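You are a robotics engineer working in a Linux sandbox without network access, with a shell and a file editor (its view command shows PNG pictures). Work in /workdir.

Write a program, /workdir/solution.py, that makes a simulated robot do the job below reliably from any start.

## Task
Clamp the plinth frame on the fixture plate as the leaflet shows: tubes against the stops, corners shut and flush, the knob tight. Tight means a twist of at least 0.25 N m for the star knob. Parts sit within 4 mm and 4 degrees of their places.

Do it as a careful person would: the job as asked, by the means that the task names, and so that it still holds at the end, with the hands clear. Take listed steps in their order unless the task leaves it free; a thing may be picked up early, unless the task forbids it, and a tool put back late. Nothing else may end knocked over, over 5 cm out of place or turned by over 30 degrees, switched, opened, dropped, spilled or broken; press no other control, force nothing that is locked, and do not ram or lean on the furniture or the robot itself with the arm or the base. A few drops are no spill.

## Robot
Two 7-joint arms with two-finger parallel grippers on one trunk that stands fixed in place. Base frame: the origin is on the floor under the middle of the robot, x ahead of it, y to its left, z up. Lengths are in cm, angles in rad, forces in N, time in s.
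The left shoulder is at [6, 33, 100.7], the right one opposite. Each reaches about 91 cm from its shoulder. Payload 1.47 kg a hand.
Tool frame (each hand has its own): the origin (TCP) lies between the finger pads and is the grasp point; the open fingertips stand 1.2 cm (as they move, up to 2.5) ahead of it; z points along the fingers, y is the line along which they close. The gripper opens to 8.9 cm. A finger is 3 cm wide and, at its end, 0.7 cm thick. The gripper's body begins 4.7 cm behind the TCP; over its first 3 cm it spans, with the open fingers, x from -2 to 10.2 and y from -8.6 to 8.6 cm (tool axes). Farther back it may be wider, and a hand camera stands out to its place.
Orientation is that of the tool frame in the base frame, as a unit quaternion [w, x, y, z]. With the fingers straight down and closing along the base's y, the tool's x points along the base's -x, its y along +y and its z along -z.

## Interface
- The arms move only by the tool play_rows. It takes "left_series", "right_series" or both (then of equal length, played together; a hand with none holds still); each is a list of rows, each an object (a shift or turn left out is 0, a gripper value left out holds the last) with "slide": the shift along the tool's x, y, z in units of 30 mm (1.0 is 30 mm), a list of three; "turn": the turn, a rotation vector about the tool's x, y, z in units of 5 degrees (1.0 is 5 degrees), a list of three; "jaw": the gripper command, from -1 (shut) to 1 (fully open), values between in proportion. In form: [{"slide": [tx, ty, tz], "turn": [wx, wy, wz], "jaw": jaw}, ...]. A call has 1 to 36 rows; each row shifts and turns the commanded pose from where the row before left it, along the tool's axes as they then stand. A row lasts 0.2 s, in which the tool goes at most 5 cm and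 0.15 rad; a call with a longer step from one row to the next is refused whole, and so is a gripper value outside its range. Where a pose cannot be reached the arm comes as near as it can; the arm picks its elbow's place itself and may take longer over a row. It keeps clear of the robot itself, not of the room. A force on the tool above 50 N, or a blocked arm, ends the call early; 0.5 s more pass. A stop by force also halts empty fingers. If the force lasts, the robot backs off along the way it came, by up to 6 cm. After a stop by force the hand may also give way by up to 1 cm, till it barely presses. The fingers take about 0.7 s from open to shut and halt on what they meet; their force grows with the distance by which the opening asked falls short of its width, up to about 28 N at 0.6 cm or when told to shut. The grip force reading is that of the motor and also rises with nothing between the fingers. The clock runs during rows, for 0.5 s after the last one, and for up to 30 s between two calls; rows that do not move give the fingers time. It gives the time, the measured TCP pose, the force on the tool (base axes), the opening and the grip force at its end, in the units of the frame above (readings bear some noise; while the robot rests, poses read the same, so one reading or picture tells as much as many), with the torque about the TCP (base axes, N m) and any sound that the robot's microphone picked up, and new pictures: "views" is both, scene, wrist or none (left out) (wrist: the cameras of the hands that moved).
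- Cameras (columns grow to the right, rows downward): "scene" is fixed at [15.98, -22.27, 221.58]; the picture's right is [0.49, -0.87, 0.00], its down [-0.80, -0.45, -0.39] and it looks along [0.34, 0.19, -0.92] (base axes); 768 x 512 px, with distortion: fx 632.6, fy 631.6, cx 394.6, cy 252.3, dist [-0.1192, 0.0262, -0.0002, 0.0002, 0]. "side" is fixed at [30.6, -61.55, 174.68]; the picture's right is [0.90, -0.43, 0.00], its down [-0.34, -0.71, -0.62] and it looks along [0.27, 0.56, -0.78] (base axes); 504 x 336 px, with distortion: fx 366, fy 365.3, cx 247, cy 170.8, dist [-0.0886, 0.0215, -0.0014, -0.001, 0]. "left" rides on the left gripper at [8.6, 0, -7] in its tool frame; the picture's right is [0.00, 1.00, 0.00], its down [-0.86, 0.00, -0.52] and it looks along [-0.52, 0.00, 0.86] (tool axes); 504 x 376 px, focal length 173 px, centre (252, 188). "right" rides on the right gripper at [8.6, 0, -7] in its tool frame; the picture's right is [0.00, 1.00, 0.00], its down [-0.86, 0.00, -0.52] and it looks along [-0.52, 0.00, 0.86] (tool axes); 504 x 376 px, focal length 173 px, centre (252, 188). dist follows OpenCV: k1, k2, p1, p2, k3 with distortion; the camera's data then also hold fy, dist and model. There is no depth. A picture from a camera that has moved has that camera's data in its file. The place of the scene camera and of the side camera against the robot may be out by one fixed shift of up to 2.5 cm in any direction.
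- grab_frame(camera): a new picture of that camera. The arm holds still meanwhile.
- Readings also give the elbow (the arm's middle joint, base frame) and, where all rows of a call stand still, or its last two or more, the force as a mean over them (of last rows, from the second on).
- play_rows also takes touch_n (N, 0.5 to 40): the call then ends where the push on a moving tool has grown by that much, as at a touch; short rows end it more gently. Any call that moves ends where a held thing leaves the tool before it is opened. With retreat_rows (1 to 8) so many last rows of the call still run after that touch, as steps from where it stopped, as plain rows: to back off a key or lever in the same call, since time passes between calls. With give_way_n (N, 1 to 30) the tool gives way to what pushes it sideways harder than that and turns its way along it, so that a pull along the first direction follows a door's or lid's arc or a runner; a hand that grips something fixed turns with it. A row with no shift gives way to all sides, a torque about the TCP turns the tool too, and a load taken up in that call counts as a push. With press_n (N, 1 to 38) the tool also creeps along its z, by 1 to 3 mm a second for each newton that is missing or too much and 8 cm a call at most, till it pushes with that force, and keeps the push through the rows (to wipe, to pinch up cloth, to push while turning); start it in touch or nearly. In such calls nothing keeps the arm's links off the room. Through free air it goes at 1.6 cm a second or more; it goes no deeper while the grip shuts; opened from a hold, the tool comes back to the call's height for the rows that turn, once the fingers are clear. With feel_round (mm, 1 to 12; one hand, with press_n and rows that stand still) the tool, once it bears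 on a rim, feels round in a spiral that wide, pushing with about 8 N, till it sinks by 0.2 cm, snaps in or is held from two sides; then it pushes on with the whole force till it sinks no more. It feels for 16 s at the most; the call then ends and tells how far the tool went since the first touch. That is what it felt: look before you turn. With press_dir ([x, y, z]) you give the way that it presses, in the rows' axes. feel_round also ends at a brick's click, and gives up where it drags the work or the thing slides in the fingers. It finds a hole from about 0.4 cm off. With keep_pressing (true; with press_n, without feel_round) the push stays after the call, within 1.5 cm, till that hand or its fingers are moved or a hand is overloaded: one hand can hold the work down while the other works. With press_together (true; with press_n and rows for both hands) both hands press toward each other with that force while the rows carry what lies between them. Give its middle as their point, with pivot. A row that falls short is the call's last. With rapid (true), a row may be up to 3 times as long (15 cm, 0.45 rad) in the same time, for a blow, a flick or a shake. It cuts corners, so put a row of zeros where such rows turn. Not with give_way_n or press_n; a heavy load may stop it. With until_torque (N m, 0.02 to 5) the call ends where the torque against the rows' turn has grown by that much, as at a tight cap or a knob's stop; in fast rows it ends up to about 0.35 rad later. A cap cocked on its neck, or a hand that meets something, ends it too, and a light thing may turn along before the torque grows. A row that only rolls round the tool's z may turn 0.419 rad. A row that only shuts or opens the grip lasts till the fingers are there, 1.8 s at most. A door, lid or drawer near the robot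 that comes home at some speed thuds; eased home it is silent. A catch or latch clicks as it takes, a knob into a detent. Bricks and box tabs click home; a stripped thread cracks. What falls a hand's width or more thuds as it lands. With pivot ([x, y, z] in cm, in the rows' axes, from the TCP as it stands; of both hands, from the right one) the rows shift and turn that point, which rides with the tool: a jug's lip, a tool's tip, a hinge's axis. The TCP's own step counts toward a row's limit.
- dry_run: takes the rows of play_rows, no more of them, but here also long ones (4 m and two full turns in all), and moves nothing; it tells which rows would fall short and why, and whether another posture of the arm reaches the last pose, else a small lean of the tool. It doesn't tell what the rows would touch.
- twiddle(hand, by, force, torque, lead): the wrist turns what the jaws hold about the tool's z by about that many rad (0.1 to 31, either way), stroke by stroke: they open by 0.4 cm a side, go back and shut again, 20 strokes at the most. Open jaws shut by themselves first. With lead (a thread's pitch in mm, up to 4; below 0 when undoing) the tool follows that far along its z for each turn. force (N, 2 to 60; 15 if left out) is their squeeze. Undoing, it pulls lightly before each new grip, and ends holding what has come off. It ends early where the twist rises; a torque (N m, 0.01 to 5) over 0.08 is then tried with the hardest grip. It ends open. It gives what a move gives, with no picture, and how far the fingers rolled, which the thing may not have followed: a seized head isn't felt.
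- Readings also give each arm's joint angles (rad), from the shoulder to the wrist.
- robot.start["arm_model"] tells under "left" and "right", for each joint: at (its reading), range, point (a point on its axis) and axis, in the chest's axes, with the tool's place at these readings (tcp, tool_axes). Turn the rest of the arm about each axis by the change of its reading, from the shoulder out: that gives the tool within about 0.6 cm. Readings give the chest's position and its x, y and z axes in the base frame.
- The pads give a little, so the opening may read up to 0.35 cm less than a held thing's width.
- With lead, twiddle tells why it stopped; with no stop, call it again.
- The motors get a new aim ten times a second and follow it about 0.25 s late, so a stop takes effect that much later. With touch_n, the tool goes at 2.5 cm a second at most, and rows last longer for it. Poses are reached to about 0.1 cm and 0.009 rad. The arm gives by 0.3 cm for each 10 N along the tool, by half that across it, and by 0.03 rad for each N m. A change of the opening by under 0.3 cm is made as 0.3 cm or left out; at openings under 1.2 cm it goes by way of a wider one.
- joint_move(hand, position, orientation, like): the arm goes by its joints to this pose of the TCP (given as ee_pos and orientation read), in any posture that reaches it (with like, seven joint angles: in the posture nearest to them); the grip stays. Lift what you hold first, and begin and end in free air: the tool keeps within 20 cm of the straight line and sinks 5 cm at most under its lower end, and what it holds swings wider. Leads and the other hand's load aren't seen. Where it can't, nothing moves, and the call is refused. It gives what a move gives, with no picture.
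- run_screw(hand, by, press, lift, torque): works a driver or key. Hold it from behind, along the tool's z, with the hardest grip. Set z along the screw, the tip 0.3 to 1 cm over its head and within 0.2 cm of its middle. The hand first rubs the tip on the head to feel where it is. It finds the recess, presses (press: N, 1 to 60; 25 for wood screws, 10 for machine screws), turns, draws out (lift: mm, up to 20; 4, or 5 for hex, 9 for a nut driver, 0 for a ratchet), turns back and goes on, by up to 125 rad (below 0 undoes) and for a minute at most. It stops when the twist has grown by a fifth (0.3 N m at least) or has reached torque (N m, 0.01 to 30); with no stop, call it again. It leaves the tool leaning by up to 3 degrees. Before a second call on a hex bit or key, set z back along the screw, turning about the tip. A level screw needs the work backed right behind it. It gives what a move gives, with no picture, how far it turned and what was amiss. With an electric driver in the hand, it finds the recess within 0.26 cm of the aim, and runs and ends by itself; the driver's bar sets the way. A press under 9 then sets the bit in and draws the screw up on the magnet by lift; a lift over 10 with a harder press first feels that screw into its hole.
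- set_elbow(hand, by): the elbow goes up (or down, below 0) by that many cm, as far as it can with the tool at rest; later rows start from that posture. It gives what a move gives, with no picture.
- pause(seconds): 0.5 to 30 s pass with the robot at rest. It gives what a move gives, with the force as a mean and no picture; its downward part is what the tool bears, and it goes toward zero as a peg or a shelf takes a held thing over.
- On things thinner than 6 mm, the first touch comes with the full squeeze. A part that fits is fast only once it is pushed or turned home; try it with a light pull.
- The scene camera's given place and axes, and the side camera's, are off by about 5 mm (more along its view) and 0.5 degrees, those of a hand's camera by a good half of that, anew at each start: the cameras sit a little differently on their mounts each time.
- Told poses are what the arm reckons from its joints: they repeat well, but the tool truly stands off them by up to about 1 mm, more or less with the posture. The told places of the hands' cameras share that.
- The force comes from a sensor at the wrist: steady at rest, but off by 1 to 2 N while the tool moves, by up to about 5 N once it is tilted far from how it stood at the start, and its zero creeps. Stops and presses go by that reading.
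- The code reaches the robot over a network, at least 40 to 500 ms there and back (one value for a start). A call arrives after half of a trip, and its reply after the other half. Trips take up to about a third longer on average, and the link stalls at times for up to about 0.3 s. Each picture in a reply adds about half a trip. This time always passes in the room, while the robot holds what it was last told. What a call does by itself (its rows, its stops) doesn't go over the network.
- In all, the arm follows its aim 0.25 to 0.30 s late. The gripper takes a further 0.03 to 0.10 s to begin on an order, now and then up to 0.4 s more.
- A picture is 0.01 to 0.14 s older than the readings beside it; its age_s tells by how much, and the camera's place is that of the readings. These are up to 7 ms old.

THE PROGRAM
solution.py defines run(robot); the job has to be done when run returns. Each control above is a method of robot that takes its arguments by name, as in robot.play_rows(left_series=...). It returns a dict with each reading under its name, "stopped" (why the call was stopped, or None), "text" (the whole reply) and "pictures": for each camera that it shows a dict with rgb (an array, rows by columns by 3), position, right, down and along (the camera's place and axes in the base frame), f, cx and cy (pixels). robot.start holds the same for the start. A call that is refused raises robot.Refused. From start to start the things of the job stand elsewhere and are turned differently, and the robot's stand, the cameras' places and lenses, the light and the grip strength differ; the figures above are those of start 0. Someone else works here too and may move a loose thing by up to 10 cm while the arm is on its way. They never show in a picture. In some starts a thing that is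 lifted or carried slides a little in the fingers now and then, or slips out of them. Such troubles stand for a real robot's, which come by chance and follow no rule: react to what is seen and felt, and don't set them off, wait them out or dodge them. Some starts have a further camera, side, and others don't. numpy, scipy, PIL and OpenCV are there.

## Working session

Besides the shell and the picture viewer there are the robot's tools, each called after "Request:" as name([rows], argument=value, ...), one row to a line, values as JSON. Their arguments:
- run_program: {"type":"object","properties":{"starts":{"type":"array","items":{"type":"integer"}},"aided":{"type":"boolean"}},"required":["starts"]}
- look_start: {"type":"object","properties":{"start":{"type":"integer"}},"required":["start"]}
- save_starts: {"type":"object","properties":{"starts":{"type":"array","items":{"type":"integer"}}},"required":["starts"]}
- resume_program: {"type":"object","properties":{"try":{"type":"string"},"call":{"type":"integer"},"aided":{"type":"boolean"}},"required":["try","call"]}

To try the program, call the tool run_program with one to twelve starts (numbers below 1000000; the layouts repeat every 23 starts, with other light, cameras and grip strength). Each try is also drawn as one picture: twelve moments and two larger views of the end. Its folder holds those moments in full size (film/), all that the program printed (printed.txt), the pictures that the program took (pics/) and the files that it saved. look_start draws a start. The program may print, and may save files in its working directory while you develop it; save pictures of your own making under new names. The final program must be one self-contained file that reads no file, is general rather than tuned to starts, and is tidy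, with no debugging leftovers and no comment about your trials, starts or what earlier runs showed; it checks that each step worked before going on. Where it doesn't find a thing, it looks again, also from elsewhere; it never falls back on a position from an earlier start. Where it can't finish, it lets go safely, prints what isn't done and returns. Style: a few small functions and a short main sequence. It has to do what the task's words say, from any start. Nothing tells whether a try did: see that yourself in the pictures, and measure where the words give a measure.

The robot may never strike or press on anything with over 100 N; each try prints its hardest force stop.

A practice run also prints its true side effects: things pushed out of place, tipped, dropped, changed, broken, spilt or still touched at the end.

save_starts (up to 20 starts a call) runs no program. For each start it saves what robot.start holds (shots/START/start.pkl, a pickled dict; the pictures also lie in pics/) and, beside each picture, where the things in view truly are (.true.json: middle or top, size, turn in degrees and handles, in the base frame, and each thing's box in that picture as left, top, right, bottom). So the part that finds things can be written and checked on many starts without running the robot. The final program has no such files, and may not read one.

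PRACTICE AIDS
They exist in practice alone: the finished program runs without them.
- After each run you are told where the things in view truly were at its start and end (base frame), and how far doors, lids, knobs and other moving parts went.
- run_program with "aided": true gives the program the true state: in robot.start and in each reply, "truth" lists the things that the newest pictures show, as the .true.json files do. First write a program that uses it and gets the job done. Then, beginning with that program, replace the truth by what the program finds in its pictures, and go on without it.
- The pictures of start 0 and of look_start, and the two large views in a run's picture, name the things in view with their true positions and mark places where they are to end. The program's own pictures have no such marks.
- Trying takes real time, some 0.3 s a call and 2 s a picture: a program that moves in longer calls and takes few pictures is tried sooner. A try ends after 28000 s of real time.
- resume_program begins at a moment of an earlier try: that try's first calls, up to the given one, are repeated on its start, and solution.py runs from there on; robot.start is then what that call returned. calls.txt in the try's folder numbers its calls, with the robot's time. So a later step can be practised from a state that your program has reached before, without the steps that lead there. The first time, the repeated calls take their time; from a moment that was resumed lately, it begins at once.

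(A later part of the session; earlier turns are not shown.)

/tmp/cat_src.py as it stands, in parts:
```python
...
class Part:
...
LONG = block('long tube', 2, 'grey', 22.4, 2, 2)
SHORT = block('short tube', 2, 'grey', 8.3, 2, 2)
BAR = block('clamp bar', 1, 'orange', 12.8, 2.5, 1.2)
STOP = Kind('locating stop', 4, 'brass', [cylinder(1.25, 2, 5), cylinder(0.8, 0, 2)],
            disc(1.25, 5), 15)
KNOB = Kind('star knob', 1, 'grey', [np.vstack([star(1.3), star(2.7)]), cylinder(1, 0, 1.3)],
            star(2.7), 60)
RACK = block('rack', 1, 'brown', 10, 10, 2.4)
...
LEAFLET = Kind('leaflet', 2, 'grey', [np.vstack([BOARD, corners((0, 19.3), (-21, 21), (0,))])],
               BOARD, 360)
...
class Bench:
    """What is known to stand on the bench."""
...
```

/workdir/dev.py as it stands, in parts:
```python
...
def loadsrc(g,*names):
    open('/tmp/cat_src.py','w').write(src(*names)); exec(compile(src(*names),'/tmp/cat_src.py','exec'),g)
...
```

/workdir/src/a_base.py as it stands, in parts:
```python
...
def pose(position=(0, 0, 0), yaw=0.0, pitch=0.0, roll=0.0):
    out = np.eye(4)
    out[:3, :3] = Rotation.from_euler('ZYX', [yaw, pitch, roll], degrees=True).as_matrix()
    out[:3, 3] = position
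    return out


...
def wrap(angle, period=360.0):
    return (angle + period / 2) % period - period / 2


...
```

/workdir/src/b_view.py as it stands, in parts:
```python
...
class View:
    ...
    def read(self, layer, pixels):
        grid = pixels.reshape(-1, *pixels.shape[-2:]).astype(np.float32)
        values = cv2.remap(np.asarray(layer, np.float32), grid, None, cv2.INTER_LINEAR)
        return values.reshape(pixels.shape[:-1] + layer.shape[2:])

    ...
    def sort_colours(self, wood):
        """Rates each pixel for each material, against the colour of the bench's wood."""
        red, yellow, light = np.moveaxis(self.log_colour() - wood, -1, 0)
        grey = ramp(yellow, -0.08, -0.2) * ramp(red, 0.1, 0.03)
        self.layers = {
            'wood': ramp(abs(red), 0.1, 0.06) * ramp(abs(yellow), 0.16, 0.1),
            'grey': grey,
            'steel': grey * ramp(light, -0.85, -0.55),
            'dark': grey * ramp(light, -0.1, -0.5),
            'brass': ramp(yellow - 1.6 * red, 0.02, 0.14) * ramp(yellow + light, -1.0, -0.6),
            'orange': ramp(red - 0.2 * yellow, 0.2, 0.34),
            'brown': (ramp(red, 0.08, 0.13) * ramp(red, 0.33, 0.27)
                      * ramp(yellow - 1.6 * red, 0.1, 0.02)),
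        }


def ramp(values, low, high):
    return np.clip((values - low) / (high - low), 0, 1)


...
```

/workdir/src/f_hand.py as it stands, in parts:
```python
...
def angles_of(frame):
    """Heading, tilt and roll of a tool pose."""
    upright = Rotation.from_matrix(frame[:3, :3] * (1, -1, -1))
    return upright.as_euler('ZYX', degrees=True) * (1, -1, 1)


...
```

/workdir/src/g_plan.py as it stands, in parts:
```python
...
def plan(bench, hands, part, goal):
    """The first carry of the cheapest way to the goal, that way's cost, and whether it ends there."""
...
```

View /workdir/v/m.png

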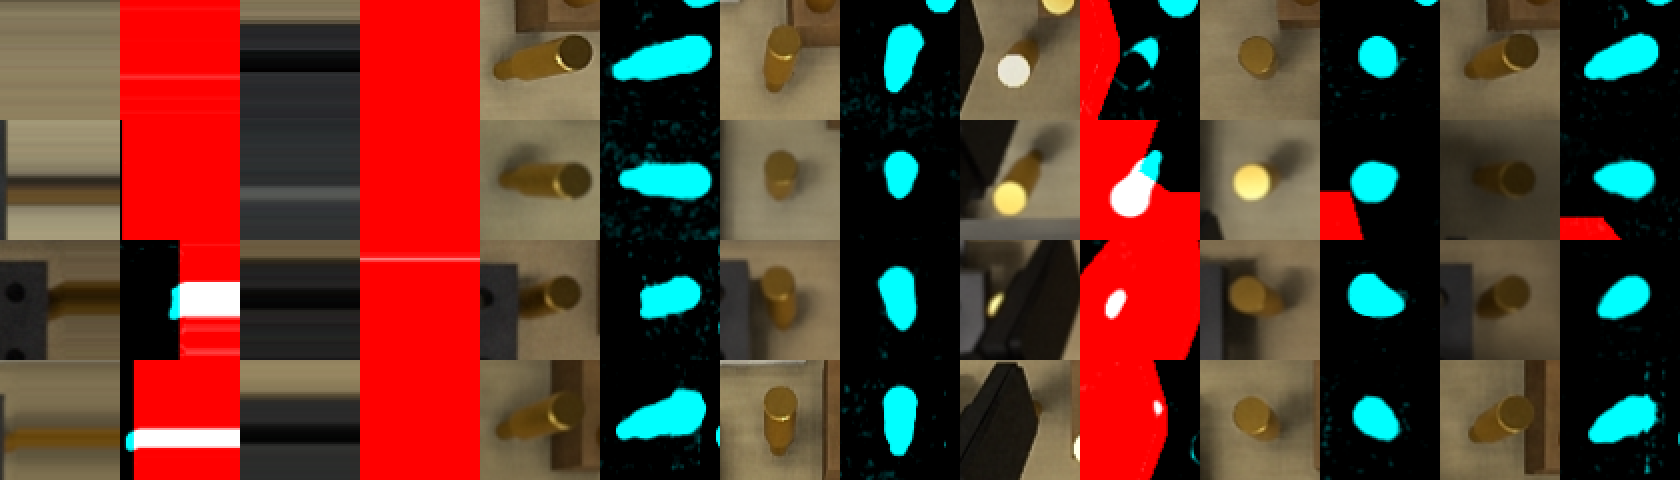

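```bash
cd /workdir && python3 - <<'E'
s=open('/workdir/src/b_view.py').read()
s=s.replace("""        self.layers = {
""","""        glare = ramp(light, 0.35, 0.55)
        brass = ramp(yellow - 1.6 * red, 0.02, 0.14) * ramp(yellow + light, -1.0, -0.6)
        self.layers = {
""")
s=s.replace("'brass': ramp(yellow - 1.6 * red, 0.02, 0.14) * ramp(yellow + light, -1.0, -0.6),","'brass': np.maximum(brass, glare),")
open('/workdir/src/b_view.py','w').write(s)
E
export OMP_NUM_THREADS=1 OPENBLAS_NUM_THREADS=1; python3 t_stock.py $(seq 0 11) > v/o1.txt & python3 t_stock.py $(seq 12 22) > v/o2.txt; wait; cat v/o1.txt v/o2.txt | sed -E 's/ (lon|sho|cla|sta|loc) 0\.(8[3-9]|9[0-9])\/0\.[0-2][0-9]\/-?[0-9]+//g'
cat > t_plan.py <<'E'
from dev import *
import sys
loadsrc(globals(),'a','b','c','d','e','f','g')
K={k.name:k for k in (LONG,SHORT,BAR,STOP,KNOB,RACK,LEAFLET)}
class H:
    def __init__(s,n): s.name=n; s.side=1 if n=='left' else -1
hands=[H('left'),H('right')]
GOALS=[(STOP,pose((7.5,7.5,-2))),(STOP,pose((7.5,-7.5,-2))),(STOP,pose((2.5,12.5,-2))),(STOP,pose((2.5,-12.5,-2))),(LONG,pose((5.25,0,0),90)),(SHORT,pose((.1,10.25,0))),(SHORT,pose((.1,-10.25,0))),(LONG,pose((-5.05,0,0),90)),(BAR,pose((0,0,2))),(KNOB,pose((0,0,4.05)))]
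def load(s):
    fx,lo,cl,top,plate=pickle.load(open(f'v/bench{s}.pkl','rb'))
    b=Bench(plate); b.fixtures=[Part(K[n],p) for n,p in fx]; b.loose=[Part(K[n],p) for n,p in lo]; b.clutter=cl; b.top=top
    return b
def desc(c):
    a,e=c.start@c.grasp.pose,c.end@c.grasp.pose
    return '%s w%.1f pick %s h%.0f t%.0f -> %s h%.0f t%.0f'%(c.hand.name[0],c.grasp.width,np.round(a[:2,3]),*angles_of(a)[:2],np.round(e[:2,3]),*angles_of(e)[:2])
if __name__=='__main__':
  for s in map(int,sys.argv[1:]):
    b=load(s); t0=time.time()
    for k,g in GOALS:
        g=b.plate.pose@g
        for it in range(3):
            opts=[(plan(b,hands,p,g),p) for p in b.loose if p.kind is k]
            if not opts: print(s,k.name,'missing'); break
            (cost,c,fin),p=min(opts,key=lambda o:o[0][0])
            if cost>=NO_WAY: print(s,k.name,'NO WAY',p.pose[:3,3]); b.loose.remove(p); b.fitted.append(Part(k,g)); break
            if cost>4.5 or not fin or it: print(s,k.name,'' if p.upright else 'lying','%.1f'%cost,desc(c),'' if fin else 'STAGE')
            p.pose=c.end
            if fin: b.loose.remove(p); b.fitted.append(p); break
    print(s,'time %.1f'%(time.time()-t0),flush=True)
E
python3 t_plan.py $(seq 0 11) > v/o1.txt & python3 t_plan.py $(seq 12 22) > v/o2.txt; wait; cat v/o1.txt v/o2.txt
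```

```text
0 10 lea 0.79/0.32/-0 lea 0.57/62.57/-3 rac 0.68/0.12/-0 lon 0.94/0.32/-0 sho 0.89/0.37/-0 7.4s
1 10 lea 0.79/0.18/0 lea 0.57/63.27/1 rac 0.69/0.07/0 7.4s
2 10 lea 0.80/0.21/0 lea 0.59/64.06/0 rac 0.89/0.11/-0 sho 0.77/0.61/-1 cla 0.79/0.16/-3 loc 0.79/0.15/89 7.0s
3 10 lea 0.79/0.09/0 lea 0.58/63.74/0 rac 0.65/0.06/0 6.9s
4 10 lea 0.79/0.08/-0 lea 0.47/63.65/0 rac 0.69/0.21/0 loc 0.90/0.36/0 7.6s
5 10 lea 0.79/0.12/-0 lea 0.60/64.55/-0 rac 0.68/0.07/-0 7.3s
6 10 lea 0.77/0.17/-0 lea 0.57/64.94/-1 rac 0.80/0.10/0 sta 0.81/0.14/-1 loc 0.90/0.35/0 6.8s
7 10 lea 0.76/0.14/0 lea 0.57/64.17/0 rac 0.64/0.14/1 6.7s
8 10 lea 0.78/0.03/-0 lea 0.60/65.69/-2 rac 0.79/0.19/0 6.9s
9 10 lea 0.79/0.25/0 lea 0.60/63.55/-1 rac 0.67/0.07/1 6.7s
10 9 lea 0.79/0.12/-0 lea 0.55/63.65/-0 rac 0.92/0.07/0 7.1s
11 10 lea 0.78/0.07/-0 lea 0.57/63.80/0 rac 0.91/0.02/-0 lon 0.77/0.14/1 7.4s
12 10 lea 0.78/0.17/0 lea 0.56/64.35/0 rac 0.68/0.10/-0 7.5s
13 10 lea 0.78/0.08/-0 lea 0.58/64.57/-1 rac 0.75/0.08/-0 loc 0.80/0.05/-90 7.2s
14 10 lea 0.79/0.05/0 lea 0.59/63.87/0 rac 0.79/0.08/0 7.6s
15 10 lea 0.78/0.16/-0 lea 0.58/64.94/-1 rac 0.92/0.06/0 7.2s
16 10 lea 0.79/0.07/0 lea 0.57/63.92/0 rac 0.68/0.07/-0 lon 0.82/0.05/0 7.2s
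17 10 lea 0.78/0.19/0 lea 0.57/62.71/1 rac 0.66/0.02/-0 lon 0.82/0.22/0 sho 0.90/0.37/-0 sho 0.89/0.31/-0 cla 0.80/0.13/-1 7.0s
18 10 lea 0.78/0.18/-0 lea 0.57/61.50/-0 rac 0.82/0.10/-1 lon 0.80/0.26/-0 lon 0.74/0.35/-0 sho 0.85/0.97/1 sho 0.72/0.25/-1 cla 0.92/0.34/-1 6.6s
19 10 lea 0.79/0.04/0 lea 0.58/65.67/1 rac 0.68/0.23/-0 6.6s
20 10 lea 0.78/0.02/0 lea 0.58/63.78/0 rac 0.78/0.08/-0 6.7s
21 10 lea 0.79/0.34/0 lea 0.56/67.73/1 rac 0.85/0.11/0 6.8s
22 10 lea 0.78/0.20/0 lea 0.58/62.71/0 rac 0.77/0.08/-0 loc 0.86/0.35/0 7.1s
0 short tube NO WAY [83.43 33.37 74.  ]
0 time 1.4
1 short tube NO WAY [82.03 33.52 74.  ]
1 time 1.3
2 locating stop NO WAY [ 79.3  -23.7   75.25]
2 time 1.2
3 time 1.4
4 locating stop lying 6.9 r w2.5 pick [ 74. -32.] h92 t45 -> [62. -2.] h-150 t-45 
4 short tube NO WAY [64.95 44.75 74.  ]
4 short tube NO WAY [84.22 45.05 74.  ]
4 star knob  2.1 r w3.7 pick [ 61. -13.] h-168 t-0 -> [45.  3.] h-120 t-0 STAGE
4 star knob  0.1 l w3.7 pick [45.  3.] h120 t-0 -> [61. 11.] h180 t-0 
4 time 2.5
5 short tube NO WAY [90.5  36.38 74.  ]
5 long tube  4.7 l w2.0 pick [66. 24.] h-174 t10 -> [56.  3.] h90 t10 
5 time 2.0
6 locating stop  4.8 r w2.5 pick [ 85. -23.] h-135 t-35 -> [63. -7.] h-150 t-35 
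6 short tube NO WAY [89.15 35.95 74.  ]
6 star knob NO WAY [ 59.03 -10.58  74.  ]
6 time 1.9
7 locating stop  5.0 r w2.5 pick [ 89. -24.] h-165 t-35 -> [63. -7.] h-150 t-35 
7 time 1.8
8 short tube NO WAY [84.65 37.7  74.  ]
8 time 1.2
9 locating stop  8.0 r w2.5 pick [ 89. -21.] h-135 t-45 -> [62. -8.] h-150 t-45 
9 short tube NO WAY [92.63 32.55 74.  ]
9 time 1.7
10 locating stop NO WAY [ 76.67 -31.75  75.25]
10 short tube  3.7 l w2.0 pick [78. 40.] h176 t-10 -> [46. 30.] h180 t-10 STAGE
10 short tube  1.0 l w2.0 pick [44. 30.] h180 t-0 -> [60. 16.] h180 t-0 
10 short tube missing
10 time 1.5
11 locating stop lying 11.0 r w5.0 pick [74. -8.] h151 t-10 -> [46. 14.] h-135 t5 STAGE
11 locating stop lying 6.2 r w2.5 pick [44. 16.] h-45 t45 -> [62. -8.] h-150 t-45 
11 time 2.6
12 short tube NO WAY [82.27 33.45 74.  ]
12 time 1.4
13 locating stop NO WAY [ 77.48 -31.9   75.25]
13 locating stop NO WAY [ 85.52 -20.73  75.25]
13 time 1.5
14 locating stop NO WAY [ 78.73 -27.66  75.25]
14 clamp bar NO WAY [ 84.67 -25.37  74.  ]
14 time 1.2
15 time 1.2
16 long tube  6.4 l w2.0 pick [53. 24.] h171 t-20 -> [56. 11.] h90 t-20 
16 clamp bar NO WAY [ 63.03 -11.68  74.  ]
16 time 1.8
17 short tube NO WAY [86.33 40.03 74.  ]
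17 long tube NO WAY [62.  21.9 74. ]
17 time 1.2
18 locating stop  4.6 r w2.5 pick [ 83. -18.] h-135 t-35 -> [62. -8.] h-150 t-35 
18 star knob  3.8 r w3.7 pick [ 66. -12.] h-95 t-0 -> [45. -3.] h-120 t-0 STAGE
18 star knob  0.1 l w3.7 pick [45. -2.] h120 t-0 -> [62.  6.] h180 t-0 
18 time 1.9
19 short tube  3.7 l w2.0 pick [77. 40.] h-164 t-10 -> [46.  5.] h135 t-10 STAGE
19 short tube  1.1 l w2.0 pick [44.  7.] h135 t-0 -> [60. -4.] h-180 t-0 
19 time 2.1
20 short tube  3.5 l w2.0 pick [77. 39.] h-169 t-10 -> [46. -3.] h135 t-10 STAGE
20 short tube  1.1 l w2.0 pick [44. -1.] h135 t-0 -> [60. -4.] h180 t-0 
20 time 2.2
21 short tube  5.7 l w8.3 pick [69. 38.] h-87 t-0 -> [45.  6.] h135 t-0 STAGE
21 short tube  1.1 r w2.0 pick [45.  5.] h-135 t-0 -> [60. -4.] h-180 t-0 
21 star knob  5.4 r w3.7 pick [ 57. -11.] h-85 t-0 -> [45.  5.] h-120 t-0 STAGE
21 star knob  0.1 l w3.7 pick [46.  6.] h120 t-0 -> [62.  6.] h-180 t-0 
21 time 2.5
22 locating stop  4.9 r w2.5 pick [ 87. -21.] h-150 t-35 -> [62. -7.] h-150 t-35 
22 short tube  5.7 l w8.3 pick [70. 38.] h-110 t-0 -> [45. -2.] h180 t-0 STAGE
22 short tube  1.2 l w2.0 pick [46. -1.] h90 t-0 -> [60. 16.] h-180 t-0 
22 short tube NO WAY [91.52 35.83 74.  ]
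22 clamp bar NO WAY [ 62.75 -11.92  74.  ]
22 time 2.1/tmp/cat_src.py:756: RuntimeWarning: invalid value encountered in arcsin
  heading, tilt = np.degrees([np.arctan2(tools[:, 1, 1], tools[:, 0, 1]), np.arcsin(tools[:, 2, 0])])
/tmp/cat_src.py:756: RuntimeWarning: invalid value encountered in arcsin
  heading, tilt = np.degrees([np.arctan2(tools[:, 1, 1], tools[:, 0, 1]), np.arcsin(tools[:, 2, 0])])
```

```bash
cd /workdir && python3 - <<'E'
s=open('/workdir/src/g_plan.py').read()
s=s.replace("""    heading, tilt = np.degrees([np.arctan2(tools[:, 1, 1], tools[:, 0, 1]), np.arcsin(tools[:, 2, 0])])
    twist = abs(wrap(heading - 90) - np.degrees(np.arctan2(way[:, 1], way[:, 0])))
""","""    heading = np.degrees(np.arctan2(tools[:, 0, 1], -tools[:, 1, 1]))
    tilt = np.degrees(np.arctan2(tools[:, 2, 0], -tools[:, 2, 2]))
    twist = abs(heading - np.degrees(np.arctan2(way[:, 1], way[:, 0])))
""")
open('/workdir/src/g_plan.py','w').write(s)
E
export OMP_NUM_THREADS=1 OPENBLAS_NUM_THREADS=1; python3 t_plan.py $(seq 0 11) > v/o1.txt & python3 t_plan.py $(seq 12 22) > v/o2.txt; wait; cat v/o1.txt v/o2.txt | grep -v time
```

```text
0 short tube NO WAY [83.43 33.37 74.  ]
1 short tube  8.2 l w8.3 pick [81. 34.] h-37 t40 -> [45.  7.] h-45 t40 STAGE
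1 short tube  0.6 r w2.0 pick [44.  4.] h45 t-0 -> [59. -4.] h-0 t-0 
2 locating stop lying 10.7 r w2.5 pick [ 82. -24.] h2 t30 -> [ 45. -10.] h90 t30 STAGE
2 locating stop lying 5.7 r w2.5 pick [45. -8.] h90 t-33 -> [62. -8.] h30 t57 
4 locating stop lying 6.6 r w2.5 pick [ 74. -32.] h-88 t-33 -> [62. -3.] h30 t57 
4 short tube  6.8 l w2.0 pick [61. 44.] h10 t50 -> [57. 21.] h-0 t50 
4 short tube NO WAY [84.22 45.05 74.  ]
4 long tube  4.8 l w2.0 pick [52. 29.] h-9 t10 -> [56. 14.] h-90 t10 
4 star knob  2.1 r w3.7 pick [ 61. -13.] h12 t-0 -> [45.  3.] h60 t-0 STAGE
4 star knob  0.1 l w3.7 pick [45.  3.] h-60 t-0 -> [61. 11.] h-0 t-0 
5 short tube NO WAY [90.5  36.38 74.  ]
5 long tube NO WAY [62.77 23.93 74.  ]
6 star knob NO WAY [ 59.03 -10.58  74.  ]
8 short tube  6.7 l w8.3 pick [84. 37.] h34 t30 -> [45. -1.] h-45 t30 STAGE
8 short tube  0.3 r w2.0 pick [44. -3.] h45 t10 -> [60. -4.] h0 t10 
9 locating stop  6.5 r w2.5 pick [ 89. -21.] h45 t50 -> [62. -8.] h30 t50 
9 short tube  6.7 l w2.0 pick [90. 34.] h-34 t50 -> [58. -4.] h-0 t50 
10 locating stop lying 8.9 r w5.0 pick [ 76. -34.] h-0 t10 -> [46. -2.] h-0 t-5 STAGE
10 locating stop lying 5.6 l w2.5 pick [45. -5.] h-90 t-33 -> [62. -6.] h-30 t57 
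10 short tube  3.4 l w2.0 pick [78. 40.] h-4 t10 -> [46. 30.] h-0 t10 STAGE
10 short tube  0.5 l w2.0 pick [43. 30.] h0 t-0 -> [59. 16.] h-0 t-0 
10 short tube missing
11 locating stop lying 11.7 r w5.0 pick [74. -8.] h151 t-10 -> [45. -2.] h-0 t5 STAGE
11 locating stop lying 5.6 l w2.5 pick [45. -5.] h-90 t-33 -> [62. -6.] h-30 t57 
12 short tube  6.5 l w8.3 pick [82. 34.] h-18 t20 -> [45.  6.] h-45 t20 STAGE
12 short tube  0.6 r w2.0 pick [44.  4.] h45 t-0 -> [59. -4.] h-0 t-0 
13 locating stop lying 11.1 r w5.0 pick [ 77. -34.] h-3 t12 -> [46. -2.] h-0 t-3 STAGE
13 locating stop lying 5.6 l w2.5 pick [45. -5.] h-90 t-33 -> [62. 19.] h-15 t57 
13 locating stop NO WAY [ 85.52 -20.73  75.25]
13 short tube  4.2 l w2.0 pick [78. 34.] h55 t10 -> [46. 30.] h-0 t10 STAGE
13 short tube  0.6 l w2.0 pick [43. 30.] h0 t-0 -> [59. -4.] h-0 t-0 
14 locating stop lying 10.6 r w2.5 pick [ 81. -27.] h13 t30 -> [45. -2.] h90 t30 STAGE
14 locating stop lying 5.6 r w2.5 pick [45.  1.] h90 t-33 -> [62. -7.] h30 t57 
14 clamp bar NO WAY [ 84.67 -25.37  74.  ]
16 long tube  9.4 r w2.0 pick [53. 24.] h171 t-20 -> [56.  1.] h-90 t-20 
16 clamp bar NO WAY [ 63.03 -11.68  74.  ]
17 short tube  7.2 l w8.3 pick [86. 40.] h28 t30 -> [45.  6.] h-45 t30 STAGE
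17 short tube  0.6 r w2.0 pick [44.  4.] h45 t-0 -> [59. -4.] h-0 t-0 
17 long tube NO WAY [62.  21.9 74. ]
18 locating stop  5.7 r w2.5 pick [ 83. -18.] h45 t50 -> [62. -8.] h30 t50 
18 star knob  3.8 r w3.7 pick [ 66. -12.] h85 t-0 -> [45. -3.] h60 t-0 STAGE
18 star knob  0.1 l w3.7 pick [45. -2.] h-60 t-0 -> [62.  6.] h-0 t-0 
19 short tube  3.4 l w2.0 pick [77. 40.] h16 t10 -> [46.  5.] h-45 t10 STAGE
19 short tube  0.6 l w2.0 pick [44.  8.] h-45 t-0 -> [59. -4.] h0 t-0 
20 short tube  3.2 l w2.0 pick [77. 39.] h11 t10 -> [46. -3.] h-45 t10 STAGE
20 short tube  0.6 l w2.0 pick [44. -0.] h-45 t-0 -> [59. -4.] h-0 t-0 
21 star knob  5.4 r w3.7 pick [ 57. -11.] h95 t-0 -> [45.  5.] h60 t-0 STAGE
21 star knob  0.1 l w3.7 pick [46.  6.] h-60 t-0 -> [62.  6.] h0 t-0 
22 short tube  6.0 l w8.3 pick [70. 38.] h-110 t-0 -> [46. -2.] h-0 t-0 STAGE
22 short tube  0.7 l w2.0 pick [46.  0.] h-90 t-0 -> [59. 16.] h0 t-0 
22 short tube NO WAY [91.52 35.83 74.  ]
22 clamp bar NO WAY [ 62.75 -11.92  74.  ]
```

```bash
cd /workdir; ls; wc -l src/*.py; cat src/a_base.py src/a_parts.py
```

```text
cal.py
col.py
dev.py
dims.py
ex1.py
ex2.py
ex3.py
ex4.py
ex5.py
ex6.py
geo.py
kin.py
lib0.py
ls_truth.py
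mont.py
ov.py
pics
runs
shots
solution.py
src
start0
t_cal.py
t_find.py
t_plan.py
t_plate.py
t_plate2.py
t_stock.py
v
  111 src/a_base.py
   59 src/a_parts.py
   99 src/b_view.py
   95 src/c_search.py
  117 src/d_find.py
  110 src/e_bench.py
   87 src/f_hand.py
  170 src/g_plan.py
  848 total
"""Clamps the plinth frame on the fixture plate, in the order that the leaflet shows.

Lengths are in cm and angles in degrees. A pose is a 4 x 4 matrix in the base frame. The
plate's frame has its origin at the foot of the stud, with x away from the yellow stripe.
"""
import itertools
from dataclasses import dataclass

import cv2
import numpy as np
from scipy import ndimage
from scipy.optimize import least_squares
from scipy.spatial import ConvexHull
from scipy.spatial.transform import Rotation

BENCH = 74.0
PLATE_TOP = 78.0
STUD_HEIGHT = 4.3
HOLES = np.array([(x, y, 0) for x in np.arange(-7.5, 8, 5) for y in np.arange(-12.5, 13, 5)])
HOLE_RADIUS = 0.78
UP = np.array([0.0, 0.0, 1.0])


class Trouble(Exception):
    """A step went wrong; the message tells how."""


# ---------------------------------------------------------------- geometry

def pose(position=(0, 0, 0), yaw=0.0, pitch=0.0, roll=0.0):
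    out = np.eye(4)
    out[:3, :3] = Rotation.from_euler('ZYX', [yaw, pitch, roll], degrees=True).as_matrix()
    out[:3, 3] = position
    return out


def tool_pose(position, heading=0.0, tilt=0.0, roll=0.0):
    """Fingers down with the camera toward `heading`; `tilt` swings the fingers that way."""
    return pose(position, heading, -tilt, 180 + roll)


def inv(frame):
    return np.linalg.inv(frame)


def apply(frame, points):
    """The points as seen from outside this frame, or from outside each of a stack of frames."""
    shift = frame[:3, 3] if frame.ndim == 2 else frame[:, None, :3, 3]
    return np.asarray(points, float) @ np.swapaxes(frame[..., :3, :3], -1, -2) + shift


def shifted(frame, by):
    out = frame.copy()
    out[:3, 3] += by
    return out


def yaw_of(frame):
    return np.degrees(np.arctan2(frame[1, 0], frame[0, 0]))


def wrap(angle, period=360.0):
    return (angle + period / 2) % period - period / 2


def apart(a, b):
    """The level distance between two poses."""
    return np.linalg.norm(a[:2, 3] - b[:2, 3])


def corners(xs, ys, zs):
    return np.array(list(itertools.product(xs, ys, zs)), float)


def disc(radius, z=0.0, count=24):
    angle = np.arange(count) * 2 * np.pi / count
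    return np.stack([radius * np.cos(angle), radius * np.sin(angle), np.full(count, z)], -1)


def cylinder(radius, z0, z1):
    return np.vstack([disc(radius, z0), disc(radius, z1)])


# ---------------------------------------------------------------- the hand's shape

CAMERA = np.array([8.6, 0.0, -7.0])
CAMERA_TILT = 31.0
FULL_OPENING = 8.9


def fingertip(opening):
    """How far the fingertips stand ahead of the TCP."""
    return np.interp(opening, [0, 2.5, 4, 6, 8.9], [2.47, 2.53, 2.45, 2.14, 1.27])


def finger_elbow(opening):
    """Where the fingers' links stand out farthest, as y and z in the tool frame."""
    openings = [0, 2.5, 6, 8.9]
    return np.interp(opening, openings, [5.4, 6.5, 7.8, 8.6]), np.interp(opening, openings, [-4, -4.3, -5, -6])


def finger_shape(opening):
    """The fingers and their links, as convex pieces in the tool frame."""
    half, tip = opening / 2, fingertip(opening)
    elbow_y, elbow_z = finger_elbow(opening)
    pad = np.vstack([corners((-1.6, 1.6), (half, half + 0.75), (tip,)),
                     corners((-1.6, 1.6), (half, half + 1.3), (tip - 4.2,))])
    link = np.vstack([corners((-1.6, 1.6), (half, half + 2.0), (tip - 4.2,)),
                      corners((-1.0, 1.0), (elbow_y,), (elbow_z,)),
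                      corners((-1.6, 1.6), (0.5,), (-4.9,))])
    return [piece * (1, side, 1) for piece in (pad, link) for side in (1, -1)]


# ---------------------------------------------------------------- the things on the bench

@dataclass(frozen=True, eq=False)
class Kind:
    """A shape, with its origin at the middle of its foot and its length along x."""
    name: str
    count: int
    colour: str
    pieces: list      # convex point sets
    top: np.ndarray   # the outline of its top face
    period: float     # turning it by this much changes nothing

    @property
    def height(self):
        return self.top[:, 2].max()


@dataclass(eq=False)
class Part:
    kind: Kind
    pose: np.ndarray
    score: float = 1.0

    @property
    def pieces(self):
        return [apply(self.pose, piece) for piece in self.kind.pieces]

    @property
    def upright(self):
        return self.pose[2, 2] > 0.9


def block(name, count, colour, length, width, height):
    box = corners((-length / 2, length / 2), (-width / 2, width / 2), (0, height))
    return Kind(name, count, colour, [box], box[[1, 3, 7, 5]], 180)


def star(z):
    rim = disc(1.0, count=36)
    return rim * (1.825 + 0.275 * np.cos(np.arange(36) * np.pi / 3))[:, None] + z * UP


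LONG = block('long tube', 2, 'grey', 22.4, 2, 2)
SHORT = block('short tube', 2, 'grey', 8.3, 2, 2)
BAR = block('clamp bar', 1, 'orange', 12.8, 2.5, 1.2)
STOP = Kind('locating stop', 4, 'brass', [cylinder(1.25, 2, 5), cylinder(0.8, 0, 2)],
            disc(1.25, 5), 15)
KNOB = Kind('star knob', 1, 'grey', [np.vstack([star(1.3), star(2.7)]), cylinder(1, 0, 1.3)],
            star(2.7), 60)
RACK = block('rack', 1, 'brown', 10, 10, 2.4)
PLATE = Kind('plate', 1, 'grey', [corners((-10, 10), (-15, 15), (-4, 0)),
                                  cylinder(0.5, 0, STUD_HEIGHT)], disc(0.5, STUD_HEIGHT), 360)
BOARD = np.array([(0, -21, 0.4), (0, 21, 0.4), (13.4, 21, 26.5), (13.4, -21, 26.5)])
LEAFLET = Kind('leaflet', 2, 'grey', [np.vstack([BOARD, corners((0, 19.3), (-21, 21), (0,))])],
               BOARD, 360)
RACK_FLOOR = 0.4
LYING = pose((-2.5, 0, 1.25), pitch=90)
```

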